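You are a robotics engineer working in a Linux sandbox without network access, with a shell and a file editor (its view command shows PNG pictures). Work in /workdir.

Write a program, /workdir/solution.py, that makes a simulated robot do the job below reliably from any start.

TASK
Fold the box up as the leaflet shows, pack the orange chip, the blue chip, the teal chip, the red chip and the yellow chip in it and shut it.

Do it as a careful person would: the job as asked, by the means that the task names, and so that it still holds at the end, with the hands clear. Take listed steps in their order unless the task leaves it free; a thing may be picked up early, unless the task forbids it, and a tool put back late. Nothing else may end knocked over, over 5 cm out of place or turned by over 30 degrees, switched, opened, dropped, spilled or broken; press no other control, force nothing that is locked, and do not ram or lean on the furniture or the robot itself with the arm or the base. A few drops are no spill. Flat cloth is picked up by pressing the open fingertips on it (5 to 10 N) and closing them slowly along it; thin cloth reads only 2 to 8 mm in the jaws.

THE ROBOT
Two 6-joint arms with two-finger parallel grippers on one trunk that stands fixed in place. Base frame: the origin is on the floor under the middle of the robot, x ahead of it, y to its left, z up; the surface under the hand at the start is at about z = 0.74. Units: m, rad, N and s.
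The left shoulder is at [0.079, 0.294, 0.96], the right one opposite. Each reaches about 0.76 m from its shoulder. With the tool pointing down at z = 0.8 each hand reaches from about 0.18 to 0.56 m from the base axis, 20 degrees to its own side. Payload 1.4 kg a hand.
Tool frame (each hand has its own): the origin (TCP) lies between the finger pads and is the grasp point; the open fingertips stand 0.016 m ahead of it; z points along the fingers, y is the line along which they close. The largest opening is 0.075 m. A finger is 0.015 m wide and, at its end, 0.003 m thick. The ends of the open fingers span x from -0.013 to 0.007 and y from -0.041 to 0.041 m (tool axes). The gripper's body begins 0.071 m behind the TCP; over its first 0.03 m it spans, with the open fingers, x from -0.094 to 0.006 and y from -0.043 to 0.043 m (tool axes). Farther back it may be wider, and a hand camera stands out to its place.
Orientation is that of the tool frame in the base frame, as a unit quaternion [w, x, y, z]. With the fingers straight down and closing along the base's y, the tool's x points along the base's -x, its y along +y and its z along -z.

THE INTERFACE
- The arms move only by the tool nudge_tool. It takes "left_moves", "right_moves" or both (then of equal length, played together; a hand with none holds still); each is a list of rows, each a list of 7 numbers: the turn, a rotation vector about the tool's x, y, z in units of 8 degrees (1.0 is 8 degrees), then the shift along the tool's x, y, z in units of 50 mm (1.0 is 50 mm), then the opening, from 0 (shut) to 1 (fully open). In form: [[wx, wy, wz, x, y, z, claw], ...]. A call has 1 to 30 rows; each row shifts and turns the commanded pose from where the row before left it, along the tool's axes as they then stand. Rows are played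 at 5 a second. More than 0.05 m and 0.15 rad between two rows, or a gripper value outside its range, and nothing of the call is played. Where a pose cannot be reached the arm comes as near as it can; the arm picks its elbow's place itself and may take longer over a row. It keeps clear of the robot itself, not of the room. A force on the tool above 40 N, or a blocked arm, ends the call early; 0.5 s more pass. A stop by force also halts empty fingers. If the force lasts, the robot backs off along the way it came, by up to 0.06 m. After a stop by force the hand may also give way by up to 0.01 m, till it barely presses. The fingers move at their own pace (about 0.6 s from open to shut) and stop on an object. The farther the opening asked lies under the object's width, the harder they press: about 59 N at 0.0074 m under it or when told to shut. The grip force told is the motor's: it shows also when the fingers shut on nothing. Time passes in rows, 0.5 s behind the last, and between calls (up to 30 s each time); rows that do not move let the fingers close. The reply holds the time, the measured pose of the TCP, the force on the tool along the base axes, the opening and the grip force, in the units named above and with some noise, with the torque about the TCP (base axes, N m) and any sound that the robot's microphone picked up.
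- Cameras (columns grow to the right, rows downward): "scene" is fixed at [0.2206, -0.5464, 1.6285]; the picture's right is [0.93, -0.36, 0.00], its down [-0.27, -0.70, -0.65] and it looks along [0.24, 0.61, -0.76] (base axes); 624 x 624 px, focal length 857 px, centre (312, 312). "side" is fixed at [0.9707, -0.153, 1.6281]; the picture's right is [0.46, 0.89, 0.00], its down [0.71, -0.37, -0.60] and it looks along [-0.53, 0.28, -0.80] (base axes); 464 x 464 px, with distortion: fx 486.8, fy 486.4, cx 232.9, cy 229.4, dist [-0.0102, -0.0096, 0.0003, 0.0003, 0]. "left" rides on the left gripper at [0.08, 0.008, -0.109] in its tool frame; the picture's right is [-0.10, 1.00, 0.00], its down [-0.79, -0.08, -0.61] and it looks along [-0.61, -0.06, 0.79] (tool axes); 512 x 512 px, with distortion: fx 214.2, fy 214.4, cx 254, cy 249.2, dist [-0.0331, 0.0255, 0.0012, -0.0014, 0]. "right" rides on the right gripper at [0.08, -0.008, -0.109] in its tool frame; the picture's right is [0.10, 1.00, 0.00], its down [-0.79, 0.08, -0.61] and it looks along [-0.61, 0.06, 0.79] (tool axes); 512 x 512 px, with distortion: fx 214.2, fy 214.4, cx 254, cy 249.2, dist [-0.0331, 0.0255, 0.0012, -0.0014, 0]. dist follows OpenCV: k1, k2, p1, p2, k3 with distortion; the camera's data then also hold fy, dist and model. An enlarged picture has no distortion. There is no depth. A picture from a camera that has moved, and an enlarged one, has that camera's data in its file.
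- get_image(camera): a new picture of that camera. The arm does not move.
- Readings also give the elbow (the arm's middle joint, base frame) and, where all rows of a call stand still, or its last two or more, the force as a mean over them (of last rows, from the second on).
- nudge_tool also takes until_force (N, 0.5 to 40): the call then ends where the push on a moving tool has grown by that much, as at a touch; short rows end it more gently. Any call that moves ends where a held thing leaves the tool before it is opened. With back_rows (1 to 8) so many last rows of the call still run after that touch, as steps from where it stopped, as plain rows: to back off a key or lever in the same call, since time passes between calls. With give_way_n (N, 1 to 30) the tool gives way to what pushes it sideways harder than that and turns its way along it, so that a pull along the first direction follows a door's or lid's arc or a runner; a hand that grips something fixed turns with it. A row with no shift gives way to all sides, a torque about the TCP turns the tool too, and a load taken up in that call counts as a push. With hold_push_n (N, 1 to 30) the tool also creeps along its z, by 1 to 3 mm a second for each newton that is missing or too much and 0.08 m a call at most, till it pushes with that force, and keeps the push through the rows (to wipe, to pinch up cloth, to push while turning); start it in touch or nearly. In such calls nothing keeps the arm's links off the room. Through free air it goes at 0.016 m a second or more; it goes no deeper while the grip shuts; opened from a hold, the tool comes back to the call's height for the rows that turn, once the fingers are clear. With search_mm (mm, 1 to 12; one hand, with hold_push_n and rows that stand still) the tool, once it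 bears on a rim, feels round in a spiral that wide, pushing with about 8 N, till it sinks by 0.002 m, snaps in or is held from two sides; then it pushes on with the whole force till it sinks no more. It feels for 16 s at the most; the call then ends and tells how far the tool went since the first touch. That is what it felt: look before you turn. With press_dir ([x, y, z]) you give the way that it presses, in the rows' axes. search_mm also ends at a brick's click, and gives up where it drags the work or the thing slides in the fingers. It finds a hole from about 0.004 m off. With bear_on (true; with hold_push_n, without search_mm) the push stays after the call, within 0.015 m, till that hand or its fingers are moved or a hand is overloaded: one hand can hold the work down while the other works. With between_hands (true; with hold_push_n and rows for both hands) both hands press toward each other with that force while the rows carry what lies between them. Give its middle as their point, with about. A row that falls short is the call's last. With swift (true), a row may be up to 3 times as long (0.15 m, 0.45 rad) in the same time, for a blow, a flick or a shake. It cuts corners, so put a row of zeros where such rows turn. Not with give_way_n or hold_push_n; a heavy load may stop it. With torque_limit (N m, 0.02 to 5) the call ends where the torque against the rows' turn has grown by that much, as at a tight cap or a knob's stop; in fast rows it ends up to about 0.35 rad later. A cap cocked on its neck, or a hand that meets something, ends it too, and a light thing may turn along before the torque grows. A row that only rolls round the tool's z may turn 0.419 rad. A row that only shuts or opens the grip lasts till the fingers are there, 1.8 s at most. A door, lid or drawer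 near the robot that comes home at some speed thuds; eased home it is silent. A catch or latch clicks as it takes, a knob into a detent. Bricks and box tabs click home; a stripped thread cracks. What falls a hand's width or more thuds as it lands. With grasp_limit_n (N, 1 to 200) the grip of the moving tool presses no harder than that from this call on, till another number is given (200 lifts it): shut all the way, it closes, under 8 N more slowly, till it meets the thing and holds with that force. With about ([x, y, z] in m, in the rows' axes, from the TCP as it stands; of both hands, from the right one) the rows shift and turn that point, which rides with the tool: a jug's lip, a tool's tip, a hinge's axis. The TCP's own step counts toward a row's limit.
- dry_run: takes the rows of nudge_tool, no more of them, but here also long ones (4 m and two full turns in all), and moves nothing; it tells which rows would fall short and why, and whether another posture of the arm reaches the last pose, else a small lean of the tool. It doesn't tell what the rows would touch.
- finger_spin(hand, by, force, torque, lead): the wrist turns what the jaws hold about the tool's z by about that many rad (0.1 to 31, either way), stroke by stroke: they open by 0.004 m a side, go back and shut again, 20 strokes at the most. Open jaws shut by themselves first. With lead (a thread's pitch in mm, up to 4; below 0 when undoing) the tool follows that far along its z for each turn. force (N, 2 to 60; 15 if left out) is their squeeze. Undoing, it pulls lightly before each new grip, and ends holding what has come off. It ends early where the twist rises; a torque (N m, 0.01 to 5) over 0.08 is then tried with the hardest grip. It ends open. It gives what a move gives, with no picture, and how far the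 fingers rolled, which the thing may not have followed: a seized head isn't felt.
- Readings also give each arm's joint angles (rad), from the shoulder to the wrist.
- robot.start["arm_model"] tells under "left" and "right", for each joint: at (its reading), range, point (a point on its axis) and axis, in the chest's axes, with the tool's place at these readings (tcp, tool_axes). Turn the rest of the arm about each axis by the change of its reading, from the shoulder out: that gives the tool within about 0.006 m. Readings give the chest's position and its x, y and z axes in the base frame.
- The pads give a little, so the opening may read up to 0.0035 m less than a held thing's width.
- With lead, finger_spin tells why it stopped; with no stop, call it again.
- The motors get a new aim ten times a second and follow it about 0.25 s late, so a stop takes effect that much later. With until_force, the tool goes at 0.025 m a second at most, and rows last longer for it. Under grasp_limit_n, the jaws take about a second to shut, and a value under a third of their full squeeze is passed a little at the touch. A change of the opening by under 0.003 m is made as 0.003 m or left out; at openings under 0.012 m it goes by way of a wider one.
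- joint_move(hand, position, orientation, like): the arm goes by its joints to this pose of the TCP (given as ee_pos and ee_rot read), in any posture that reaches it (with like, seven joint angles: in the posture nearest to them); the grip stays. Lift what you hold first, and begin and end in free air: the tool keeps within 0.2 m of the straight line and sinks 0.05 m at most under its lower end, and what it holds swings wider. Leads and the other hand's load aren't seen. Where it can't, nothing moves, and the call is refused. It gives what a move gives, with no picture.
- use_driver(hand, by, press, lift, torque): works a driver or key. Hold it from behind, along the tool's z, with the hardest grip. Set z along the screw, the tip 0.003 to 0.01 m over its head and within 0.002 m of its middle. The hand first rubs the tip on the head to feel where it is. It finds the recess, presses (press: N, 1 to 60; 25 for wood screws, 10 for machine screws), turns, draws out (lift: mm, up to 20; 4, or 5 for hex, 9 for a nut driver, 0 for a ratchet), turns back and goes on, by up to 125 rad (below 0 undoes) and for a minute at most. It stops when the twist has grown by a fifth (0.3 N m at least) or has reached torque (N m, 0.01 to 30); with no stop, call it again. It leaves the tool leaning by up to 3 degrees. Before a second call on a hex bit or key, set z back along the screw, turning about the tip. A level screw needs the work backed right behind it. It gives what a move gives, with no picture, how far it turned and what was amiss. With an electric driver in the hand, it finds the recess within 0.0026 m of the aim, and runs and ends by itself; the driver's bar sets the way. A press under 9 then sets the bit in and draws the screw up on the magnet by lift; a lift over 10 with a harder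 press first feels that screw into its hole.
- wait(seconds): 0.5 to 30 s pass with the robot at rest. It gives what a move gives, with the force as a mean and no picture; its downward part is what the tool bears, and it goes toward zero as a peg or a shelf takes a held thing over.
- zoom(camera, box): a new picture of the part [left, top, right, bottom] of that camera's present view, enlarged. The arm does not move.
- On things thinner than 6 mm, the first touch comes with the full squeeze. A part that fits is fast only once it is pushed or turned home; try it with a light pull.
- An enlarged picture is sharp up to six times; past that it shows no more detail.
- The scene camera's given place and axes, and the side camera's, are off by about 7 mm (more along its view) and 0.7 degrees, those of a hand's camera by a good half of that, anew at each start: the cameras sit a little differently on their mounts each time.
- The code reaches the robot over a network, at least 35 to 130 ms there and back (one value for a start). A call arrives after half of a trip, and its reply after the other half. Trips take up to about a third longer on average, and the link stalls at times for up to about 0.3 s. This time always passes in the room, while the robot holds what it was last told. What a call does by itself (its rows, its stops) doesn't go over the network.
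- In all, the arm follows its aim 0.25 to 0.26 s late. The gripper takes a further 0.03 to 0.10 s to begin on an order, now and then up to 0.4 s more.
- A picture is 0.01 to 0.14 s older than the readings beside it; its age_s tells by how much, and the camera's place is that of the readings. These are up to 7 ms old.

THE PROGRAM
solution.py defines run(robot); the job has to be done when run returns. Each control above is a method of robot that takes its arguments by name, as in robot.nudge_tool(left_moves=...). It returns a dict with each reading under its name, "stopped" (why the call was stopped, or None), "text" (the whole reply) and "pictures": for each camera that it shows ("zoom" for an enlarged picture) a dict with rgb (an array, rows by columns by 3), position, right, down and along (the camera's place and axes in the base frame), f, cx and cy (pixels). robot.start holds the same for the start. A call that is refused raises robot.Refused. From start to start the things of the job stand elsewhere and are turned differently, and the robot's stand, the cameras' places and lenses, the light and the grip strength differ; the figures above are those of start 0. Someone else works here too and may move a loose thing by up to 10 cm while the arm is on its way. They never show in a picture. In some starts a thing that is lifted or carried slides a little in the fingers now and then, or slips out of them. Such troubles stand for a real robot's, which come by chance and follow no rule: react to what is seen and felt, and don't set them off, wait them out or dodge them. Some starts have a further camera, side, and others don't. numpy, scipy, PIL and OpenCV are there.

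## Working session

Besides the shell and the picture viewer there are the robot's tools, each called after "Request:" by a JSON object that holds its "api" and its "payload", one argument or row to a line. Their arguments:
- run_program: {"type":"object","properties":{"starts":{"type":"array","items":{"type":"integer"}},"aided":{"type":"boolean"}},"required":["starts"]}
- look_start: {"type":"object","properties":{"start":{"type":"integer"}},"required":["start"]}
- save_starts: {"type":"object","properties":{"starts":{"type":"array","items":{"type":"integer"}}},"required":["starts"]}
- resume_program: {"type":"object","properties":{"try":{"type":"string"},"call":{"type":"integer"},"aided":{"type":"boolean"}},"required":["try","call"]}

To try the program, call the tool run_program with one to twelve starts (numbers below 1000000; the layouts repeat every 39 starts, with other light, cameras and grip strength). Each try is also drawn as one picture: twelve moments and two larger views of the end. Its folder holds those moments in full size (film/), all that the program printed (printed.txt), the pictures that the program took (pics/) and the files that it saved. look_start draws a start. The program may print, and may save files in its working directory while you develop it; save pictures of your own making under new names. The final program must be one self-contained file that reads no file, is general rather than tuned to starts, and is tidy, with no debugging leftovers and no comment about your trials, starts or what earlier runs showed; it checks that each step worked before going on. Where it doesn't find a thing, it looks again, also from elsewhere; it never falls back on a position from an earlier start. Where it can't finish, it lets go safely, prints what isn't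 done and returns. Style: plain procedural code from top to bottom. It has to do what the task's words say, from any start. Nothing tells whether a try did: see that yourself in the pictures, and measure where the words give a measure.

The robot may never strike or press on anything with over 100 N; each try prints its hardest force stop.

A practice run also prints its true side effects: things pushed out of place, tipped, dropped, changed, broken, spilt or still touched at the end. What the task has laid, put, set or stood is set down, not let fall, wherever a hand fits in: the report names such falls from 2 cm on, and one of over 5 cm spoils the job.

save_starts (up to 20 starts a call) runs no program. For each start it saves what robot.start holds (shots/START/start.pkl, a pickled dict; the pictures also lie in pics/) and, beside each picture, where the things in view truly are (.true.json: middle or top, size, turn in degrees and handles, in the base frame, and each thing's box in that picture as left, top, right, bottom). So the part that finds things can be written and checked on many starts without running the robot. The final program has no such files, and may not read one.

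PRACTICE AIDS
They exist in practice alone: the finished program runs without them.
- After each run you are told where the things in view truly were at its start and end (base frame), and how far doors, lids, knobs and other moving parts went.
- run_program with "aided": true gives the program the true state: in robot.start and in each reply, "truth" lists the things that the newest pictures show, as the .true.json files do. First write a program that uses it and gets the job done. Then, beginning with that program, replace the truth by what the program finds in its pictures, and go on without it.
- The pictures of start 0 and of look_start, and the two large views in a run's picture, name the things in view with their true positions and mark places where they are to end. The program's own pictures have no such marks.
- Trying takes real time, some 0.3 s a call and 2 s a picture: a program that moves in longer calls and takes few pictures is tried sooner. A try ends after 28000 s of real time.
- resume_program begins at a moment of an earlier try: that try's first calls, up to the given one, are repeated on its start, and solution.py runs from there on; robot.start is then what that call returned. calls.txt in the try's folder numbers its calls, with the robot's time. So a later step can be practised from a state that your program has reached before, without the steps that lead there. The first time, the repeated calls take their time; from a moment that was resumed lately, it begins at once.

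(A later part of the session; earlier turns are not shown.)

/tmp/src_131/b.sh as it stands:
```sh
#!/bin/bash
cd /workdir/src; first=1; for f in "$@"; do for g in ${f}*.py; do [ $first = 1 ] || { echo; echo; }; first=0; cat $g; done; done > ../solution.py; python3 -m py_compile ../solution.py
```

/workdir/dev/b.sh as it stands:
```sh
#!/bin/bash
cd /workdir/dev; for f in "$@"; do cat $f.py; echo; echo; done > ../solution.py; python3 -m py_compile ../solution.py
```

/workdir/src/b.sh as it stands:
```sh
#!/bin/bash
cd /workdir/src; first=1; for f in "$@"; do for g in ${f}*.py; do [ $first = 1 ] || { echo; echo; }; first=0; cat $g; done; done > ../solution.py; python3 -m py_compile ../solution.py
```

```bash
cd /workdir/src; ./b.sh a_ b_ c_ d_ e_; python3 ../dev/lint.py | grep -v "unused local" | cut -c1-200; cd ..; python3 -c "import ast;ast.parse(open('solution.py').read())"; wc solution.py; cp solution.py old/final_132.py; diff old/final_131.py solution.py | head -220
```

```text
unused {'run'}
lines 1809 longest 146
['    g = np.log(cv2.GaussianBlur(view["rgb"].astype(np.float32), (0, 0), 0.8) + 10)', '        return rgb, np.log(abs(rgb) + 10) @ np.float32([[0.15, 1.3, 0], [0.15, -1.3, 1], [0.15, 0, -1]]), total[
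 1808 11825 88011 solution.py
753a754
> TRIED = []
774c775
<     """For each pixel the place in HUES of its colour, or -1. Bright light bleaches orange and yellow toward higher hues."""
---
>     """For each pixel the place in HUES of its colour, or -1. Bright light bleaches orange toward yellow, and yellow toward white."""
778,780c779,807
<     nearest = off.argmin(2)
<     least = np.where(value > 0.93, np.take((0.3, 0.28, 0.1, 0.2, 0.2), nearest), np.take((0.4, 0.54, 0.42, 0.3, 0.3), nearest))
<     return np.where((off.min(2) < 20) & (saturation > least), nearest, -1)
---
>     nearest, bright = off.argmin(2), value > 0.86
>     least = np.where(bright, np.take((0.3, 0.28, 0.28, 0.2, 0.2), nearest), np.take((0.4, 0.54, 0.42, 0.3, 0.3), nearest))
>     bleached = bright & (saturation <= 0.28) & np.isin(nearest, (1, 2))
>     return np.where(bleached, 2, np.where((off.min(2) < 20) & (saturation > least), nearest, -1))
> 
> 
> def in_sight(view, points):
>     """Which of these points the view shows, past the box and the gripper."""
>     frames = np.array(list(panel_frames(BOX["pose"], BOX["angles"]).values()))
>     uv = np.float32(project(view, apply(inverse(view["pose"]), points)))
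>     return (~hidden(points.reshape(-1, 3), view["pose"][:3, 3], frames).reshape(points.shape[:2])
>             & (cv2.remap(np.uint8(view["free"]), uv, None, cv2.INTER_NEAREST) > 0))
> 
> 
> def rim(pose, half, count):
>     """Points on each side of a level rectangle, and the side's direction at each."""
>     corners = np.array([(1, -1, 0), (1, 1, 0), (-1, 1, 0), (-1, -1, 0)]) * np.r_[half, 0]
>     sides = np.roll(corners, -1, 0) - corners
>     points = corners[:, None] + sides[:, None] * (np.arange(count)[:, None] + 0.5) / count
>     return apply(pose, points), np.repeat(sides[:, None] * 4, count, 1) @ pose[:3, :3].T
> 
> 
> def distinct(found):
>     """The best few of these worths and poses that lie apart."""
>     kept = []
>     for worth, pose in sorted(found, key=lambda item: -item[0]):
>         if len(kept) < 4 and all(np.linalg.norm((pose - other)[:2, 3]) > 0.015 for _, other in kept):
>             kept.append((worth, pose))
>     return kept
784c811
<     """For each colour, the worth and the pose of the square on this plane that looks most like a chip's top."""
---
>     """For each colour, the worths and the poses of the squares on this plane whose colouring is most like a chip's top."""
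787,790c814
<     uv = np.float32(project(view, apply(inverse(view["pose"]) @ plane, grid)))
<     frames = np.array(list(panel_frames(BOX["pose"], BOX["angles"]).values()))
<     shown = ~hidden(apply(plane, grid).reshape(-1, 3), view["pose"][:3, 3], frames).reshape(grid.shape[:2])
<     shown = shown * cv2.remap(np.float32(view["free"]), uv, None, cv2.INTER_NEAREST)
---
>     uv, shown = np.float32(project(view, apply(inverse(view["pose"]) @ plane, grid))), in_sight(view, apply(plane, grid))
800,801c824,825
<     best = {}
<     for yaw in yaws:
---
>     found = {colour: [] for colour in HUES}
>     for yaw in np.radians(yaws):
818,821c842,857
<             v, u = np.unravel_index(own.argmax(), own.shape)
<             if own[v, u] > best.get(colour, (0,))[0]:
<                 best[colour] = (own[v, u], plane @ flat_pose(0, 0, yaw, 0) @ frame(p=grid[v, u]))
<     return best
---
>             for v, u in np.argwhere((own > 0.05) & (own == maximum_filter(own, 15))):
>                 found[colour].append((own[v, u], plane @ flat_pose(0, 0, yaw, 0) @ frame(p=grid[v, u])))
>     return {colour: distinct(found[colour]) for colour in HUES}
> 
> 
> def outline_worth(view, top):
>     """How well a chip with this top lies on edges: by its two weakest sides, and by the foot of the side that faces the camera."""
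>     half = (CHIP_WIDTH / 2,) * 2
>     top = search(view, *(part.reshape(-1, 3) for part in rim(top, half, 10)), top, 0.003, 4, 2, 1)[0]
>     points, along = rim(top, half, 10)
>     sides = np.where(in_sight(view, points), read_map(view, 2, *pixels(view, points, along)) / 0.7, 0.2).mean(1)
>     feet = points - CHIP_HEIGHT * UP
>     foot = np.where(in_sight(view, feet), read_map(view, 1, *pixels(view, feet, along)) / 0.7, 0).mean(1)
>     outward, sight = points.mean(1) - top[:3, 3], view["pose"][:3, 3] - points.mean(1)
>     facing = (outward * sight).sum(1) / np.linalg.norm(sight, axis=1) / half[0]
>     return 1.2 * np.sort(sides)[:2].mean() + 0.5 * (foot[facing.argmax()] if facing.max() > 0.15 else 0.1)
825,830c861,875
<     """The pose of this chip's underside, if the view shows it within reach of near. Bare wood and card can pass for a dull orange."""
<     pose = flat_pose(*near[:2], 0)
<     for reach, yaws, step in ((reach, range(0, 90, 6), 0.002), (0.014, range(-6, 7, 3), 0.002), (0.003, range(-3, 4), 0.001)):
<         pose[2, 3] = bed(pose[:3, 3]) + CHIP_HEIGHT
<         worth, pose = squares(view, pose, reach, np.radians(yaws), step).get(colour, (0, pose))
<     return lifted(pose, -CHIP_HEIGHT) if worth > {"orange": 0.3, "yellow": 0.25, "red": 0.2}.get(colour, 0.12) else None
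---
>     """How much the best find within reach of near looks like this chip, and the pose of its underside.
> 
>     Bare wood can pass for orange or yellow, so the board's corners and the places that were tried already count for less."""
>     finds = [(0, None)]
>     for _, top in squares(view, flat_pose(*near[:2], 0, bed(near) + CHIP_HEIGHT), reach, range(0, 90, 6), 0.002)[colour]:
>         for within, yaws, step in ((0.014, range(-6, 7, 3), 0.002), (0.004, range(-3, 4), 0.001)):
>             ray = top[:3, 3] - view["pose"][:3, 3]
>             top = shifted(top, ray * (bed(top[:3, 3]) + CHIP_HEIGHT - top[2, 3]) / ray[2])
>             worth, top = next((found for found in squares(view, top, within, yaws, step)[colour]
>                                if np.linalg.norm((found[1] - top)[:2, 3]) < within + 0.006), (0, top))
>         if worth > {"orange": 0.24, "yellow": 0.24, "red": 0.2}.get(colour, 0.12):
>             behind = apply(inverse(BOARD["pose"]), top[:3, 3] - ray * CHIP_HEIGHT / ray[2])[:2]
>             doubts = (math.dist(abs(behind), BOARD_HALF - 0.027) < 0.012) + sum(math.dist(top[:2, 3], place) < 0.015 for place in TRIED)
>             finds.append((worth + outline_worth(view, top) - 0.25 * doubts, lifted(top, -CHIP_HEIGHT)))
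>     return max(finds, key=lambda find: find[0])
835,838d879
<     corners = np.array([(1, -1, 0), (1, 1, 0), (-1, 1, 0), (-1, -1, 0)]) * np.r_[BOARD_HALF, 0]
<     sides = np.roll(corners, -1, 0) - corners
<     points, along = np.concatenate([corners + t * sides for t in np.arange(0.025, 1, 0.05)]), np.tile(sides * 4, (20, 1))
< 
840c881
<         return apply(pose, points), along @ pose[:3, :3].T
---
>         return [part.reshape(-1, 3) for part in rim(pose, BOARD_HALF, 20)]
967,968c1008,1012
<         seen = squares(view, flat_pose(*middle[:2], 0, middle[2]), 0.26, np.radians(range(0, 90, 6)), 0.002)
<         seen = {colour: pose[:3, 3] for colour, (worth, pose) in seen.items() if worth > 0.28}
---
>         seen = {}
>         for colour, found in squares(view, flat_pose(*middle[:2], 0, middle[2]), 0.26, range(0, 90, 6), 0.002).items():
>             rated = [(worth + outline_worth(view, top), *top[:3, 3]) for worth, top in found if worth > 0.24]
>             if rated and max(rated)[0] > 0.55:
>                 seen[colour] = np.array(max(rated)[1:])
981c1025
<     """The pose of a chip's underside: from close by where it was last seen, else from farther off and from other sides."""
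---
>     """The pose of a chip's underside: from close by where it was last seen, and in doubt from farther off and from other sides."""
983a1028
>     finds = []
987,988c1032,1036
<             chip = view and sight_chip(view, colour, middle, reach)
<             if chip is None:
---
>             worth, chip = sight_chip(view, colour, middle, reach) if view else (0, None)
>             if worth < 0.25:
>                 break
>             if reach < 0.15 or in_box(chip[:3, 3]):
>                 finds.append((worth, chip))
990,994c1038,1045
<             CHIPS[colour] = chip[:3, 3]
<             if reach < 0.15 or in_box(CHIPS[colour]):
<                 return chip
<             middle, reach = CHIPS[colour], 0.13
<     raise Stuck(f"the {colour} chip is not to be seen")
---
>             middle, reach = chip[:3, 3], 0.13
>         if finds and finds[-1][0] > 0.65:
>             break
>     if not finds:
>         raise Stuck(f"the {colour} chip is not to be seen")
>     chip = max(finds, key=lambda find: find[0])[1]
>     CHIPS[colour] = chip[:3, 3]
>     return chip
1483a1535,1536
>     if not in_box(point):
>         TRIED.append(point[:2])
1492c1545
<         raise Stuck(f"the {colour} chip is out of reach")
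---
>         raise Blocked(f"the {colour} chip is out of reach")
1528,1529c1581,1582
<         chip = sight_chip(look(hand=hand), colour, BOX["pose"][:3, 3], 0.06)
<         if chip is not None and in_box(chip[:3, 3], 0.015):
---
>         worth, chip = sight_chip(look(hand=hand), colour, BOX["pose"][:3, 3], 0.06)
>         if worth > 0.3 and in_box(chip[:3, 3], 0.015):
```

Request:
{"api": "run_program", "payload": {
  "starts": [353,358,391,394,398,401,403,406,410,415,419,427],
  "aided": false
}}

```text
start 353: the program ran to its end; ended at 1692 s after 913 calls; force stops 2, the hardest at 40 N; side effects: none; picture: runs/133_start353/film.png
truly, at the start (base frame, m): box middle [0.296, 0.239, 0.741], turned -92.0 degrees; orange chip middle [0.248, -0.029, 0.757], turned -84.0 degrees; box inside top [0.297, 0.239, 0.743], turned -92.0 degrees; blue chip middle [0.298, -0.116, 0.757], turned -89.0 degrees; teal chip middle [0.336, -0.024, 0.757], turned -87.0 degrees; red chip middle [0.386, -0.111, 0.757], turned -83.0 degrees; yellow chip middle [0.424, -0.018, 0.757], turned -90.0 degrees; chip board middle [0.339, -0.069, 0.744], turned -87.0 degrees; box back wall middle [0.387, 0.237, 0.741], turned to -0.0 degrees (shut 90.0, open 0.0); box right side middle [0.292, 0.12, 0.741], turned to 0.0 degrees (shut 90.0, open 0.0); box right back ear middle [0.383, 0.118, 0.741], turned to 0.0 degrees (shut 90.0, open 0.0); box front wall middle [0.204, 0.242, 0.741], turned to -0.0 degrees (shut 90.0, open 0.0); box lid middle [0.474, 0.234, 0.741], turned to 0.0 degrees (shut 90.0, open 0.0); box left side middle [0.299, 0.358, 0.741], turned to 0.0 degrees (shut 90.0, open 0.0); box left back ear middle [0.39, 0.356, 0.741], turned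 to 0.0 degrees (shut 90.0, open 0.0); box right lid wing middle [0.474, 0.125, 0.741], turned to 0.0 degrees (shut 90.0, open 0.0)
truly, at the end (base frame, m): box middle [0.371, 0.177, 0.741], turned -24.0 degrees; orange chip middle [0.33, 0.233, 0.751], turned -114.0 degrees; box inside top [0.372, 0.179, 0.743], turned -24.0 degrees; blue chip middle [0.441, 0.185, 0.751], turned -114.0 degrees; teal chip middle [0.387, 0.21, 0.751], turned -114.0 degrees; red chip middle [0.332, 0.171, 0.751], turned -25.0 degrees; yellow chip middle [0.395, 0.14, 0.751], turned -115.0 degrees; yellow cloth middle [0.461, -0.259, 0.757], its own corners [[0.449, -0.277, 0.754], [0.337, -0.255, 0.749], [0.501, -0.199, 0.741], [0.577, -0.305, 0.741]], 28% lying open; box left back ear middle [0.333, 0.267, 0.764], turned to 89.4 degrees (shut 90.0, open 0.0); chip board middle [0.339, -0.068, 0.744], turned -87.0 degrees; blue work shorts middle [0.299, -0.569, 0.773], its own corners (two of the hem, then the upper outer ends) [[0.253, -0.559, 0.741], [0.262, -0.688, 0.741], [0.367, -0.687, 0.746], [0.392, -0.539, 0.742]], the middle of its top edge [0.319, -0.645, 0.741], 18% lying open; box back wall middle [0.4, 0.241, 0.764], turned to 87.3 degrees (shut 90.0, open 0.0); box left lid wing middle [0.289, 0.219, 0.767], turned to 90.4 degrees (shut 90.0, open 0.0); box left side middle [0.283, 0.217, 0.764], turned to 89.7 degrees (shut 90.0, open 0.0); box lid middle [0.374, 0.184, 0.784], turned to 94.5 degrees (shut 90.0, open 0.0); box right back ear middle [0.463, 0.208, 0.764], turned to 89.4 degrees (shut 90.0, open 0.0)
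truly, parts that move: box back wall turns from 90 (shut) to 0 (open) degrees: -0 at the start, -0.7 to 90.5 on the way, 87.3 at the end; box right side turns from 90 (shut) to 0 (open) degrees: 0 at the start, 0 to 138.3 on the way, 89 at the end; box right back ear turns from 90 (shut) to 0 (open) degrees: 0 at the start, -8 to 141.5 on the way, 89.4 at the end; box front wall turns from 90 (shut) to 0 (open) degrees: -0 at the start, -0.1 to 90.6 on the way, 89.3 at the end; box lid turns from 90 (shut) to 0 (open) degrees: 0 at the start, -0.2 to 94.5 on the way, 94.5 at the end; box left side turns from 90 (shut) to 0 (open) degrees: 0 at the start, 0 to 137.4 on the way, 89.7 at the end; box left back ear turns from 90 (shut) to 0 (open) degrees: 0 at the start, -6.1 to 149.9 on the way, 89.4 at the end; box right lid wing turns from 90 (shut) to 0 (open) degrees: 0 at the start, 0 to 151.8 on the way, 89 at the end
The box is folded, packed and shut.

start 358: the program ran to its end; ended at 1788 s after 946 calls; force stops 0; side effects: none; picture: runs/133_start358/film.png
truly, at the start (base frame, m): box middle [0.503, 0.311, 0.741], turned -114.0 degrees; orange chip middle [0.521, -0.088, 0.757], turned 107.0 degrees; box inside top [0.504, 0.31, 0.743], turned -114.0 degrees; blue chip middle [0.457, -0.011, 0.757], turned 102.0 degrees; teal chip middle [0.435, -0.109, 0.757], turned 104.0 degrees; red chip middle [0.371, -0.031, 0.757], turned 108.0 degrees; yellow chip middle [0.349, -0.129, 0.757], turned 101.0 degrees; chip board middle [0.424, -0.065, 0.744], turned 104.0 degrees; box right front ear middle [0.368, 0.241, 0.741], turned to -0.0 degrees (shut 90.0, open 0.0); box right side middle [0.454, 0.202, 0.741], turned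 to 0.0 degrees (shut 90.0, open 0.0); yellow cloth middle [0.561, -0.259, 0.757], its own corners [[0.549, -0.277, 0.754], [0.437, -0.255, 0.749], [0.601, -0.199, 0.741], [0.676, -0.305, 0.741]], 28% lying open; box inner wall middle [0.372, 0.369, 0.741], turned to 0.0 degrees (shut 90.0, open 0.0); box wall top middle [0.395, 0.359, 0.741], turned to -0.0 degrees (shut 90.0, open 0.0); box front wall middle [0.419, 0.348, 0.741], turned to -0.0 degrees (shut 90.0, open 0.0); box right back ear middle [0.537, 0.165, 0.741], turned to 0.0 degrees (shut 90.0, open 0.0); box back wall middle [0.587, 0.273, 0.741], turned to -0.0 degrees (shut 90.0, open 0.0)
truly, at the end (base frame, m): box middle [0.385, 0.193, 0.741], turned -25.0 degrees; orange chip middle [0.35, 0.251, 0.751], turned 152.0 degrees; box inside top [0.386, 0.194, 0.743], turned -25.0 degrees; blue chip middle [0.458, 0.199, 0.751], turned 157.0 degrees; teal chip middle [0.402, 0.222, 0.751], turned 154.0 degrees; red chip middle [0.348, 0.186, 0.751], turned 154.0 degrees; yellow chip middle [0.409, 0.155, 0.751], turned 153.0 degrees; yellow cloth middle [0.561, -0.259, 0.757], its own corners [[0.549, -0.277, 0.754], [0.437, -0.255, 0.749], [0.601, -0.199, 0.741], [0.676, -0.305, 0.741]], 28% lying open; box left back ear middle [0.349, 0.283, 0.764], turned to 89.4 degrees (shut 90.0, open 0.0); chip board middle [0.425, -0.065, 0.744], turned 104.0 degrees; box back wall middle [0.415, 0.256, 0.764], turned to 87.3 degrees (shut 90.0, open 0.0); blue work shorts middle [0.399, -0.569, 0.773], its own corners (two of the hem, then the upper outer ends) [[0.353, -0.559, 0.741], [0.362, -0.688, 0.741], [0.466, -0.687, 0.746], [0.492, -0.539, 0.742]], the middle of its top edge [0.419, -0.645, 0.741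], 18% lying open; box left lid wing middle [0.304, 0.237, 0.767], turned to 88.3 degrees (shut 90.0, open 0.0); box left side middle [0.298, 0.234, 0.764], turned to 89.7 degrees (shut 90.0, open 0.0); box lid middle [0.388, 0.199, 0.784], turned to 94.8 degrees (shut 90.0, open 0.0); box right back ear middle [0.478, 0.222, 0.764], turned to 89.4 degrees (shut 90.0, open 0.0)
truly, parts that move: box right front ear turns from 90 (shut) to 0 (open) degrees: -0 at the start, -4.8 to 138.4 on the way, 89.6 at the end; box right side turns from 90 (shut) to 0 (open) degrees: 0 at the start, 0 to 136.7 on the way, 89.7 at the end; box inner wall turns from 90 (shut) to 0 (open) degrees: 0 at the start, -1.3 to 110 on the way, 95.7 at the end; box wall top turns from 90 (shut) to 0 (open) degrees: -0 at the start, -0 to 115.7 on the way, 83.3 at the end; box front wall turns from 90 (shut) to 0 (open) degrees: -0 at the start, -0.1 to 90.6 on the way, 89.4 at the end; box right back ear turns from 90 (shut) to 0 (open) degrees: 0 at the start, -4.8 to 140.2 on the way, 89.4 at the end; box back wall turns from 90 (shut) to 0 (open) degrees: -0 at the start, -0.6 to 90.5 on the way, 87.3 at the end; box left front ear turns from 90 (shut) to 0 (open) degrees: -0 at the start, -9.1 to 139.5 on the way, 89.6 at the end
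The box is folded, packed and shut.

start 391: the program ran to its end; ended at 1611 s after 884 calls; force stops 2, the hardest at 40 N; side effects: none; picture: runs/133_start391/film.png
truly, at the start (base frame, m): box middle [0.409, 0.159, 0.741], turned -87.0 degrees; orange chip middle [0.575, -0.228, 0.757], turned 78.0 degrees; box inside top [0.411, 0.16, 0.743], turned -87.0 degrees; blue chip middle [0.555, -0.13, 0.757], turned 73.0 degrees; teal chip middle [0.49, -0.205, 0.757], turned 75.0 degrees; red chip middle [0.47, -0.107, 0.757], turned 79.0 degrees; yellow chip middle [0.405, -0.182, 0.757], turned 72.0 degrees; blue work shorts middle [0.399, -0.669, 0.773], its own corners (two of the hem, then the upper outer ends) [[0.353, -0.659, 0.741], [0.362, -0.788, 0.741], [0.466, -0.787, 0.746], [0.492, -0.639, 0.742]], the middle of its top edge [0.419, -0.745, 0.741], 18% lying open; box inner wall middle [0.266, 0.151, 0.741], turned to 0.0 degrees (shut 90.0, open 0.0); box wall top middle [0.292, 0.152, 0.741], turned to -0.0 degrees (shut 90.0, open 0.0); box front wall middle [0.317, 0.154, 0.741], turned to -0.0 degrees (shut 90.0, open 0.0); box right front ear middle [0.322, 0.035, 0.741], turned to -0.0 degrees (shut 90.0, open 0.0); box right side middle [0.416, 0.04, 0.741], turned to 0.0 degrees (shut 90.0, open 0.0); box left front ear middle [0.308, 0.273, 0.741], turned to -0.0 degrees (shut 90.0, open 0.0); box left side middle [0.402, 0.278, 0.741], turned to 0.0 degrees (shut 90.0, open 0.0); yellow cloth middle [0.561, -0.359, 0.757], its own corners [[0.549, -0.377, 0.754], [0.437, -0.355, 0.749], [0.601, -0.299, 0.741], [0.676, -0.405, 0.741]], 28% lying open
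truly, at the end (base frame, m): box middle [0.379, 0.199, 0.741], turned -24.0 degrees; orange chip middle [0.341, 0.257, 0.751], turned 153.0 degrees; box inside top [0.38, 0.201, 0.743], turned -24.0 degrees; blue chip middle [0.448, 0.209, 0.751], turned 71.0 degrees; teal chip middle [0.396, 0.234, 0.751], turned 156.0 degrees; red chip middle [0.34, 0.194, 0.751], turned 66.0 degrees; yellow chip middle [0.408, 0.168, 0.751], turned 66.0 degrees; chip board middle [0.501, -0.162, 0.744], turned 75.0 degrees; yellow cloth middle [0.561, -0.359, 0.757], its own corners [[0.549, -0.377, 0.754], [0.437, -0.355, 0.749], [0.601, -0.299, 0.741], [0.676, -0.405, 0.741]], 28% lying open; box left back ear middle [0.341, 0.288, 0.764], turned to 89.4 degrees (shut 90.0, open 0.0); box back wall middle [0.408, 0.264, 0.764], turned to 87.3 degrees (shut 90.0, open 0.0); box left lid wing middle [0.297, 0.241, 0.767], turned to 88.3 degrees (shut 90.0, open 0.0); box left side middle [0.291, 0.238, 0.764], turned to 89.7 degrees (shut 90.0, open 0.0); box lid middle [0.382, 0.206, 0.784], turned to 94.9 degrees (shut 90.0, open 0.0); box right back ear middle [0.471, 0.231, 0.764], turned to 89.4 degrees (shut 90.0, open 0.0); box left front ear middle [0.291, 0.166, 0.764], turned to 89.6 degrees (shut 90.0, open 0.0)
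truly, parts that move: box inner wall turns from 90 (shut) to 0 (open) degrees: 0 at the start, -1 to 109.5 on the way, 97.7 at the end; box wall top turns from 90 (shut) to 0 (open) degrees: -0 at the start, -0.1 to 117 on the way, 81.3 at the end; box front wall turns from 90 (shut) to 0 (open) degrees: -0 at the start, -0.1 to 90.6 on the way, 89.4 at the end; box right front ear turns from 90 (shut) to 0 (open) degrees: -0 at the start, -6.9 to 140.4 on the way, 89.6 at the end; box right side turns from 90 (shut) to 0 (open) degrees: 0 at the start, 0 to 137.7 on the way, 89.7 at the end; box left front ear turns from 90 (shut) to 0 (open) degrees: -0 at the start, -1.7 to 135 on the way, 89.6 at the end; box left side turns from 90 (shut) to 0 (open) degrees: 0 at the start, 0 to 135.1 on the way, 89.7 at the end; box left back ear turns from 90 (shut) to 0 (open) degrees: 0 at the start, -1.7 to 136.1 on the way, 89.4 at the end
The box is folded, packed and shut.

start 394: the program ran to its end; ended at 1990 s after 1046 calls; force stops 1, the hardest at 40 N; side effects: none; picture: runs/133_start394/film.png
truly, at the start (base frame, m): box middle [0.483, 0.149, 0.741], turned -13.0 degrees; orange chip middle [0.401, -0.157, 0.757], turned -88.0 degrees; box inside top [0.483, 0.15, 0.743], turned -13.0 degrees; blue chip middle [0.443, -0.248, 0.757], turned -93.0 degrees; teal chip middle [0.489, -0.159, 0.757], turned -91.0 degrees; red chip middle [0.531, -0.25, 0.757], turned -87.0 degrees; yellow chip middle [0.577, -0.161, 0.757], turned -94.0 degrees; box left front ear middle [0.346, 0.082, 0.741], turned to -0.0 degrees (shut 90.0, open 0.0); box left side middle [0.366, 0.174, 0.741], turned to 0.0 degrees (shut 90.0, open 0.0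); box inner wall middle [0.452, 0.009, 0.741], turned to 0.0 degrees (shut 90.0, open 0.0); box wall top middle [0.457, 0.034, 0.741], turned to -0.0 degrees (shut 90.0, open 0.0); box front wall middle [0.463, 0.059, 0.741], turned to -0.0 degrees (shut 90.0, open 0.0); chip board middle [0.488, -0.204, 0.744], turned -91.0 degrees; box left back ear middle [0.386, 0.263, 0.741], turned to 0.0 degrees (shut 90.0, open 0.0); box back wall middle [0.503, 0.238, 0.741], turned to -0.0 degrees (shut 90.0, open 0.0); box right front ear middle [0.578, 0.031, 0.741], turned to -0.0 degrees (shut 90.0, open 0.0)
truly, at the end (base frame, m): box middle [0.375, 0.19, 0.741], turned -22.0 degrees; orange chip middle [0.334, 0.244, 0.751], turned -24.0 degrees; box inside top [0.375, 0.191, 0.743], turned -22.0 degrees; blue chip middle [0.444, 0.199, 0.751], turned -22.0 degrees; teal chip middle [0.39, 0.223, 0.751], turned -23.0 degrees; red chip middle [0.339, 0.186, 0.751], turned -23.0 degrees; yellow chip middle [0.399, 0.157, 0.751], turned -22.0 degrees; chip board middle [0.488, -0.204, 0.744], turned -91.0 degrees; box left back ear middle [0.334, 0.278, 0.764], turned to 89.4 degrees (shut 90.0, open 0.0); yellow cloth middle [0.611, -0.359, 0.757], its own corners [[0.599, -0.377, 0.754], [0.487, -0.355, 0.749], [0.651, -0.299, 0.741], [0.726, -0.405, 0.741]], 28% lying open; box back wall middle [0.401, 0.254, 0.764], turned to 87.3 degrees (shut 90.0, open 0.0); box left lid wing middle [0.291, 0.229, 0.768], turned to 89.1 degrees (shut 90.0, open 0.0); box left side middle [0.285, 0.226, 0.764], turned to 89.7 degrees (shut 90.0, open 0.0); box lid middle [0.377, 0.196, 0.784], turned to 94.5 degrees (shut 90.0, open 0.0); box right back ear middle [0.466,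 0.223, 0.764], turned to 89.4 degrees (shut 90.0, open 0.0); box left front ear middle [0.287, 0.155, 0.764], turned to 89.6 degrees (shut 90.0, open 0.0)
truly, parts that move: box left front ear turns from 90 (shut) to 0 (open) degrees: -0 at the start, -12.1 to 139.9 on the way, 89.6 at the end; box left side turns from 90 (shut) to 0 (open) degrees: 0 at the start, 0 to 140.2 on the way, 89.7 at the end; box inner wall turns from 90 (shut) to 0 (open) degrees: 0 at the start, -1.5 to 109.4 on the way, 96.5 at the end; box wall top turns from 90 (shut) to 0 (open) degrees: -0 at the start, -0 to 121.5 on the way, 82.5 at the end; box front wall turns from 90 (shut) to 0 (open) degrees: -0 at the start, -0.2 to 90.6 on the way, 89.4 at the end; box left back ear turns from 90 (shut) to 0 (open) degrees: 0 at the start, -12.1 to 140.1 on the way, 89.4 at the end; box back wall turns from 90 (shut) to 0 (open) degrees: -0 at the start, -0.3 to 90.5 on the way, 87.3 at the end; box right front ear turns from 90 (shut) to 0 (open) degrees: -0 at the start, -4.9 to 134.8 on the way, 89.6 at the end
The box is folded, packed and shut.

start 398: the program ran to its end; ended at 1836 s after 954 calls; force stops 2, the hardest at 40 N; side effects: none; picture: runs/133_start398/film.png
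truly, at the start (base frame, m): box middle [0.414, 0.194, 0.741], turned -77.0 degrees; orange chip middle [0.332, -0.112, 0.757], turned -98.0 degrees; box inside top [0.416, 0.194, 0.743], turned -77.0 degrees; blue chip middle [0.359, -0.209, 0.757], turned -103.0 degrees; teal chip middle [0.419, -0.128, 0.757], turned -101.0 degrees; red chip middle [0.445, -0.225, 0.757], turned -97.0 degrees; yellow chip middle [0.505, -0.144, 0.757], turned -104.0 degrees; box right front ear middle [0.349, 0.057, 0.741], turned to -0.0 degrees (shut 90.0, open 0.0); box wall top middle [0.3, 0.168, 0.741], turned to -0.0 degrees (shut 90.0, open 0.0); box front wall middle [0.325, 0.174, 0.741], turned to -0.0 degrees (shut 90.0, open 0.0); box inner wall middle [0.275, 0.162, 0.741], turned to 0.0 degrees (shut 90.0, open 0.0); box right side middle [0.441, 0.078, 0.741], turned to 0.0 degrees (shut 90.0, open 0.0); chip board middle [0.41, -0.172, 0.744], turned -101.0 degrees; box left front ear middle [0.296, 0.289, 0.741], turned to -0.0 degrees (shut 90.0, open 0.0); box right back ear middle [0.53, 0.098, 0.741], turned to 0.0 degrees (shut 90.0, open 0.0); box back wall middle [0.504, 0.214, 0.741], turned to -0.0 degrees (shut 90.0, open 0.0)
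truly, at the end (base frame, m): box middle [0.381, 0.186, 0.741], turned -24.0 degrees; orange chip middle [0.342, 0.243, 0.751], turned -116.0 degrees; box inside top [0.382, 0.188, 0.743], turned -24.0 degrees; blue chip middle [0.45, 0.194, 0.751], turned -23.0 degrees; teal chip middle [0.397, 0.219, 0.751], turned -114.0 degrees; red chip middle [0.342, 0.18, 0.751], turned -24.0 degrees; yellow chip middle [0.404, 0.151, 0.751], turned -26.0 degrees; chip board middle [0.41, -0.172, 0.744], turned -101.0 degrees; yellow cloth middle [0.561, -0.359, 0.757], its own corners [[0.549, -0.377, 0.754], [0.437, -0.355, 0.749], [0.601, -0.299, 0.741], [0.676, -0.405, 0.741]], 28% lying open; box left back ear middle [0.343, 0.276, 0.764], turned to 89.4 degrees (shut 90.0, open 0.0); box back wall middle [0.41, 0.25, 0.764], turned to 87.2 degrees (shut 90.0, open 0.0); box left lid wing middle [0.298, 0.228, 0.769], turned to 87.6 degrees (shut 90.0, open 0.0); box left side middle [0.293, 0.226, 0.764], turned to 89.6 degrees (shut 90.0, open 0.0); box lid middle [0.384, 0.193, 0.786], turned to 93.3 degrees (shut 90.0, open 0.0); box right back ear middle [0.473, 0.217, 0.764], turned to 89.4 degrees (shut 90.0, open 0.0); box left front ear middle [0.292, 0.154, 0.764], turned to 89.6 degrees (shut 90.0, open 0.0)
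truly, parts that move: box right front ear turns from 90 (shut) to 0 (open) degrees: -0 at the start, -24.1 to 137.2 on the way, 89.6 at the end; box wall top turns from 90 (shut) to 0 (open) degrees: -0 at the start, -0 to 127.8 on the way, 82.3 at the end; box front wall turns from 90 (shut) to 0 (open) degrees: -0 at the start, -0.2 to 90.6 on the way, 89.4 at the end; box inner wall turns from 90 (shut) to 0 (open) degrees: 0 at the start, -0.1 to 109.7 on the way, 96.7 at the end; box right side turns from 90 (shut) to 0 (open) degrees: 0 at the start, 0 to 144.6 on the way, 89.1 at the end; box left front ear turns from 90 (shut) to 0 (open) degrees: -0 at the start, -8.2 to 139.4 on the way, 89.6 at the end; box right back ear turns from 90 (shut) to 0 (open) degrees: 0 at the start, -24.1 to 140.6 on the way, 89.4 at the end; box back wall turns from 90 (shut) to 0 (open) degrees: -0 at the start, -0.6 to 90.6 on the way, 87.2 at the end
The box is folded, packed and shut.

start 401: the program ran to its end; ended at 1802 s after 997 calls; force stops 1, the hardest at 40 N; side effects: none; picture: runs/133_start401/film.png
truly, at the start (base frame, m): box middle [0.516, 0.326, 0.741], turned -19.0 degrees; orange chip middle [0.418, 0.0, 0.757], turned -73.0 degrees; box inside top [0.517, 0.328, 0.743], turned -19.0 degrees; blue chip middle [0.483, -0.077, 0.757], turned -78.0 degrees; teal chip middle [0.503, 0.021, 0.757], turned -76.0 degrees; red chip middle [0.568, -0.055, 0.757], turned -72.0 degrees; yellow chip middle [0.589, 0.043, 0.757], turned -79.0 degrees; box left front ear middle [0.373, 0.277, 0.741], turned to -0.0 degrees (shut 90.0, open 0.0); box left side middle [0.404, 0.366, 0.741], turned to 0.0 degrees (shut 90.0,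 open 0.0); box inner wall middle [0.469, 0.191, 0.741], turned to 0.0 degrees (shut 90.0, open 0.0); box wall top middle [0.477, 0.215, 0.741], turned to -0.0 degrees (shut 90.0, open 0.0); box front wall middle [0.486, 0.24, 0.741], turned to -0.0 degrees (shut 90.0, open 0.0); blue work shorts middle [0.449, -0.519, 0.773], its own corners (two of the hem, then the upper outer ends) [[0.403, -0.509, 0.741], [0.412, -0.638, 0.741], [0.516, -0.637, 0.746], [0.542, -0.489, 0.742]], the middle of its top edge [0.469, -0.595, 0.741], 18% lying open; box left back ear middle [0.434, 0.452, 0.741], turned to 0.0 degrees (shut 90.0, open 0.0); box back wall middle [0.547, 0.413, 0.741], turned to -0.0 degrees (shut 90.0, open 0.0); box right front ear middle [0.597, 0.198, 0.741], turned to -0.0 degrees (shut 90.0, open 0.0)
truly, at the end (base frame, m): box middle [0.384, 0.197, 0.741], turned -25.0 degrees; orange chip middle [0.345, 0.252, 0.751], turned -27.0 degrees; box inside top [0.385, 0.198, 0.743], turned -25.0 degrees; blue chip middle [0.453, 0.202, 0.751], turned -22.0 degrees; teal chip middle [0.4, 0.229, 0.751], turned -25.0 degrees; red chip middle [0.345, 0.193, 0.751], turned -25.0 degrees; yellow chip middle [0.408, 0.163, 0.751], turned -25.0 degrees; blue work shorts middle [0.449, -0.519, 0.773], its own corners (two of the hem, then the upper outer ends) [[0.403, -0.509, 0.741], [0.412, -0.638, 0.741], [0.516, -0.637, 0.746], [0.542, -0.489, 0.742]], the middle of its top edge [0.469, -0.595, 0.741], 18% lying open; box left back ear middle [0.347, 0.286, 0.764], turned to 89.4 degrees (shut 90.0, open 0.0); yellow cloth middle [0.611, -0.209, 0.757], its own corners [[0.599, -0.227, 0.754], [0.487, -0.205, 0.749], [0.651, -0.149, 0.741], [0.726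, -0.255, 0.741]], 28% lying open; box back wall middle [0.413, 0.26, 0.764], turned to 87.3 degrees (shut 90.0, open 0.0); box left lid wing middle [0.302, 0.239, 0.767], turned to 89.5 degrees (shut 90.0, open 0.0); box left side middle [0.296, 0.237, 0.764], turned to 89.6 degrees (shut 90.0, open 0.0); box lid middle [0.387, 0.203, 0.784], turned to 94.8 degrees (shut 90.0, open 0.0); box right back ear middle [0.476, 0.227, 0.764], turned to 89.4 degrees (shut 90.0, open 0.0); chip board middle [0.514, -0.022, 0.744], turned -76.0 degrees
truly, parts that move: box left front ear turns from 90 (shut) to 0 (open) degrees: -0 at the start, -11.6 to 134.4 on the way, 89.6 at the end; box left side turns from 90 (shut) to 0 (open) degrees: 0 at the start, 0 to 140 on the way, 89.6 at the end; box inner wall turns from 90 (shut) to 0 (open) degrees: 0 at the start, -1.2 to 110.4 on the way, 97.5 at the end; box wall top turns from 90 (shut) to 0 (open) degrees: -0 at the start, -0.1 to 122.3 on the way, 82.8 at the end; box front wall turns from 90 (shut) to 0 (open) degrees: -0 at the start, -0.3 to 90.6 on the way, 89.5 at the end; box left back ear turns from 90 (shut) to 0 (open) degrees: 0 at the start, -11.6 to 137.7 on the way, 89.4 at the end; box back wall turns from 90 (shut) to 0 (open) degrees: -0 at the start, -0.5 to 90.6 on the way, 87.3 at the end; box right front ear turns from 90 (shut) to 0 (open) degrees: -0 at the start, -9.6 to 142.9 on the way, 89.6 at the end
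The box is folded, packed and shut.

start 403: the program ran to its end; ended at 1748 s after 953 calls; force stops 1, the hardest at 40 N; side effects: none; picture: runs/133_start403/film.png
truly, at the start (base frame, m): box middle [0.506, 0.233, 0.741], turned -23.0 degrees; orange chip middle [0.402, -0.045, 0.757], turned -85.0 degrees; box inside top [0.506, 0.235, 0.743], turned -23.0 degrees; blue chip middle [0.45, -0.133, 0.757], turned -90.0 degrees; teal chip middle [0.49, -0.042, 0.757], turned -88.0 degrees; red chip middle [0.538, -0.13, 0.757], turned -84.0 degrees; yellow chip middle [0.578, -0.038, 0.757], turned -91.0 degrees; box left front ear middle [0.359, 0.193, 0.741], turned to -0.0 degrees (shut 90.0, open 0.0); box inner wall middle [0.45, 0.102, 0.741], turned to 0.0 degrees (shut 90.0, open 0.0); box left side middle [0.396, 0.28, 0.741], turned to 0.0 degrees (shut 90.0, open 0.0); box wall top middle [0.46, 0.125, 0.741], turned to -0.0 degrees (shut 90.0, open 0.0); box front wall middle [0.47, 0.149, 0.741], turned to -0.0 degrees (shut 90.0, open 0.0); blue work shorts middle [0.449, -0.569, 0.773], its own corners (two of the hem, then the upper outer ends) [[0.403, -0.559, 0.741], [0.412, -0.688, 0.741], [0.516, -0.687, 0.746], [0.542, -0.539, 0.742]], the middle of its top edge [0.469, -0.645, 0.741], 18% lying open; box left back ear middle [0.432, 0.364, 0.741], turned to 0.0 degrees (shut 90.0, open 0.0); box right front ear middle [0.578, 0.1, 0.741], turned to -0.0 degrees (shut 90.0, open 0.0); box back wall middle [0.542, 0.318, 0.741], turned to -0.0 degrees (shut 90.0, open 0.0)
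truly, at the end (base frame, m): box middle [0.374, 0.186, 0.741], turned -24.0 degrees; orange chip middle [0.335, 0.241, 0.751], turned -25.0 degrees; box inside top [0.374, 0.187, 0.743], turned -24.0 degrees; blue chip middle [0.442, 0.192, 0.751], turned -23.0 degrees; teal chip middle [0.389, 0.216, 0.751], turned -24.0 degrees; red chip middle [0.333, 0.179, 0.751], turned -23.0 degrees; yellow chip middle [0.397, 0.15, 0.751], turned -24.0 degrees; box left back ear middle [0.336, 0.275, 0.764], turned to 89.4 degrees (shut 90.0, open 0.0); yellow cloth middle [0.611, -0.259, 0.757], its own corners [[0.599, -0.277, 0.754], [0.487, -0.255, 0.749], [0.651, -0.199, 0.741], [0.726, -0.305, 0.741]], 28% lying open; chip board middle [0.492, -0.087, 0.744], turned -88.0 degrees; box back wall middle [0.403, 0.25, 0.764], turned to 87.4 degrees (shut 90.0, open 0.0); blue work shorts middle [0.449, -0.569, 0.773], its own corners (two of the hem, then the upper outer ends) [[0.403, -0.559, 0.741], [0.412, -0.688, 0.741], [0.516, -0.687, 0.746], [0.542, -0.539, 0.742]], the middle of its top edge [0.469, -0.645, 0.741], 18% lying open; box left lid wing middle [0.292, 0.228, 0.767], turned to 88.7 degrees (shut 90.0, open 0.0); box left side middle [0.286, 0.225, 0.764], turned to 89.6 degrees (shut 90.0, open 0.0); box lid middle [0.377, 0.192, 0.784], turned to 95.1 degrees (shut 90.0, open 0.0); box right back ear middle [0.466, 0.217, 0.764], turned to 89.4 degrees (shut 90.0, open 0.0)
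truly, parts that move: box left front ear turns from 90 (shut) to 0 (open) degrees: -0 at the start, -6.9 to 136 on the way, 89.6 at the end; box inner wall turns from 90 (shut) to 0 (open) degrees: 0 at the start, -1.1 to 109.3 on the way, 95.5 at the end; box left side turns from 90 (shut) to 0 (open) degrees: 0 at the start, 0 to 137.8 on the way, 89.6 at the end; box wall top turns from 90 (shut) to 0 (open) degrees: -0 at the start, -0.1 to 123.9 on the way, 85.1 at the end; box front wall turns from 90 (shut) to 0 (open) degrees: -0 at the start, -0.3 to 90.6 on the way, 89.5 at the end; box left back ear turns from 90 (shut) to 0 (open) degrees: 0 at the start, -6.9 to 137.6 on the way, 89.4 at the end; box right front ear turns from 90 (shut) to 0 (open) degrees: -0 at the start, -10.1 to 142.3 on the way, 89.6 at the end; box back wall turns from 90 (shut) to 0 (open) degrees: -0 at the start, -0.2 to 90.6 on the way, 87.4 at the end
The box is folded, packed and shut.

start 406: the program ran to its end; ended at 1865 s after 951 calls; force stops 1, the hardest at 40 N; side effects: none; picture: runs/133_start406/film.png
truly, at the start (base frame, m): box middle [0.497, 0.061, 0.741], turned -55.0 degrees; orange chip middle [0.347, -0.197, 0.757], turned -89.0 degrees; box inside top [0.498, 0.062, 0.743], turned -55.0 degrees; blue chip middle [0.389, -0.288, 0.757], turned -94.0 degrees; teal chip middle [0.435, -0.199, 0.757], turned -92.0 degrees; red chip middle [0.477, -0.29, 0.757], turned -88.0 degrees; yellow chip middle [0.523, -0.202, 0.757], turned -95.0 degrees; box left front ear middle [0.352, 0.105, 0.741], turned to -0.0 degrees (shut 90.0, open 0.0); box inner wall middle [0.379, -0.021, 0.741], turned to 0.0 degrees (shut 90.0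, open 0.0); box wall top middle [0.4, -0.006, 0.741], turned to -0.0 degrees (shut 90.0, open 0.0); box front wall middle [0.421, 0.009, 0.741], turned to -0.0 degrees (shut 90.0, open 0.0); box left side middle [0.429, 0.159, 0.741], turned to 0.0 degrees (shut 90.0, open 0.0); chip board middle [0.434, -0.244, 0.744], turned -92.0 degrees; box right front ear middle [0.487, -0.091, 0.741], turned to -0.0 degrees (shut 90.0, open 0.0); box left back ear middle [0.505, 0.21, 0.741], turned to 0.0 degrees (shut 90.0, open 0.0); box right side middle [0.565, -0.038, 0.741], turned to 0.0 degrees (shut 90.0, open 0.0)
truly, at the end (base frame, m): box middle [0.381, 0.185, 0.741], turned -24.0 degrees; orange chip middle [0.341, 0.24, 0.751], turned -25.0 degrees; box inside top [0.382, 0.187, 0.743], turned -24.0 degrees; blue chip middle [0.448, 0.192, 0.751], turned -21.0 degrees; teal chip middle [0.395, 0.216, 0.751], turned -25.0 degrees; red chip middle [0.343, 0.176, 0.751], turned -24.0 degrees; yellow chip middle [0.405, 0.15, 0.751], turned -24.0 degrees; chip board middle [0.434, -0.244, 0.744], turned -92.0 degrees; yellow cloth middle [0.561, -0.409, 0.757], its own corners [[0.549, -0.427, 0.754], [0.437, -0.405, 0.749], [0.601, -0.349, 0.741], [0.676, -0.455, 0.741]], 28% lying open; box left back ear middle [0.343, 0.274, 0.764], turned to 89.6 degrees (shut 90.0, open 0.0); box back wall middle [0.409, 0.248, 0.764], turned to 89.9 degrees (shut 90.0, open 0.0); box left lid wing middle [0.298, 0.225, 0.766], turned to 87.6 degrees (shut 90.0, open 0.0); box left side middle [0.293, 0.224, 0.764], turned to 89.5 degrees (shut 90.0, open 0.0); box lid middle [0.383, 0.19, 0.783], turned to 93.0 degrees (shut 90.0, open 0.0); box right back ear middle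 [0.473, 0.217, 0.764], turned to 89.6 degrees (shut 90.0, open 0.0); box left front ear middle [0.292, 0.152, 0.764], turned to 89.6 degrees (shut 90.0, open 0.0)
truly, parts that move: box left front ear turns from 90 (shut) to 0 (open) degrees: -0 at the start, -5.7 to 138.6 on the way, 89.6 at the end; box inner wall turns from 90 (shut) to 0 (open) degrees: 0 at the start, -1.4 to 109.6 on the way, 96.7 at the end; box wall top turns from 90 (shut) to 0 (open) degrees: -0 at the start, -0 to 115.2 on the way, 82.3 at the end; box front wall turns from 90 (shut) to 0 (open) degrees: -0 at the start, -0.3 to 90.6 on the way, 89.4 at the end; box left side turns from 90 (shut) to 0 (open) degrees: 0 at the start, 0 to 137.2 on the way, 89.5 at the end; box right front ear turns from 90 (shut) to 0 (open) degrees: -0 at the start, -7 to 136.3 on the way, 89.6 at the end; box left back ear turns from 90 (shut) to 0 (open) degrees: 0 at the start, -5.7 to 139 on the way, 89.6 at the end; box right side turns from 90 (shut) to 0 (open) degrees: 0 at the start, 0 to 137.8 on the way, 89.5 at the end
The box is folded, packed and shut.

start 410: the program ran to its end; ended at 1850 s after 1003 calls; force stops 2, the hardest at 42 N; side effects: none; picture: runs/133_start410/film.png
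truly, at the start (base frame, m): box middle [0.483, 0.223, 0.741], turned -28.0 degrees; orange chip middle [0.339, -0.041, 0.757], turned -80.0 degrees; box inside top [0.484, 0.225, 0.743], turned -28.0 degrees; blue chip middle [0.394, -0.125, 0.757], turned -85.0 degrees; teal chip middle [0.427, -0.031, 0.757], turned -83.0 degrees; red chip middle [0.481, -0.115, 0.757], turned -79.0 degrees; yellow chip middle [0.514, -0.02, 0.757], turned -86.0 degrees; box left front ear middle [0.334, 0.195, 0.741], turned to -0.0 degrees (shut 90.0, open 0.0); box wall top middle [0.428, 0.119, 0.741], turned to -0.0 degrees (shut 90.0, open 0.0); box front wall middle [0.44, 0.142, 0.741], turned to -0.0 degrees (shut 90.0, open 0.0); box inner wall middle [0.417, 0.096, 0.741], turned to 0.0 degrees (shut 90.0, open 0.0); chip board middle [0.432, -0.075, 0.744], turned -83.0 degrees; box left side middle [0.377, 0.278, 0.741], turned to 0.0 degrees (shut 90.0, open 0.0); box left back ear middle [0.419, 0.359, 0.741], turned to 0.0 degrees (shut 90.0, open 0.0); box right front ear middle [0.545, 0.085, 0.741], turned to -0.0 degrees (shut 90.0, open 0.0); box back wall middle [0.525, 0.305, 0.741], turned to -0.0 degrees (shut 90.0, open 0.0)
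truly, at the end (base frame, m): box middle [0.378, 0.19, 0.741], turned -24.0 degrees; orange chip middle [0.339, 0.248, 0.751], turned -116.0 degrees; box inside top [0.379, 0.192, 0.743], turned -24.0 degrees; blue chip middle [0.447, 0.197, 0.751], turned -22.0 degrees; teal chip middle [0.392, 0.22, 0.751], turned -25.0 degrees; red chip middle [0.339, 0.18, 0.751], turned -25.0 degrees; yellow chip middle [0.401, 0.154, 0.751], turned -24.0 degrees; yellow cloth middle [0.561, -0.259, 0.757], its own corners [[0.549, -0.277, 0.754], [0.437, -0.255, 0.749], [0.601, -0.199, 0.741], [0.677, -0.305, 0.741]], 28% lying open; box left back ear middle [0.339, 0.279, 0.764], turned to 89.4 degrees (shut 90.0, open 0.0); chip board middle [0.432, -0.075, 0.744], turned -83.0 degrees; blue work shorts middle [0.399, -0.569, 0.773], its own corners (two of the hem, then the upper outer ends) [[0.353, -0.559, 0.741], [0.362, -0.688, 0.741], [0.467, -0.687, 0.746], [0.492, -0.539, 0.742]], the middle of its top edge [0.419, -0.645, 0.741], 18% lying open; box back wall middle [0.406, 0.254, 0.764], turned to 87.3 degrees (shut 90.0, open 0.0); box left lid wing middle [0.296, 0.231, 0.767], turned to 91.5 degrees (shut 90.0, open 0.0); box left side middle [0.289, 0.229, 0.764], turned to 89.7 degrees (shut 90.0, open 0.0); box lid middle [0.381, 0.197, 0.784], turned to 94.8 degrees (shut 90.0, open 0.0); box right back ear middle [0.47, 0.222, 0.764], turned to 89.4 degrees (shut 90.0, open 0.0)
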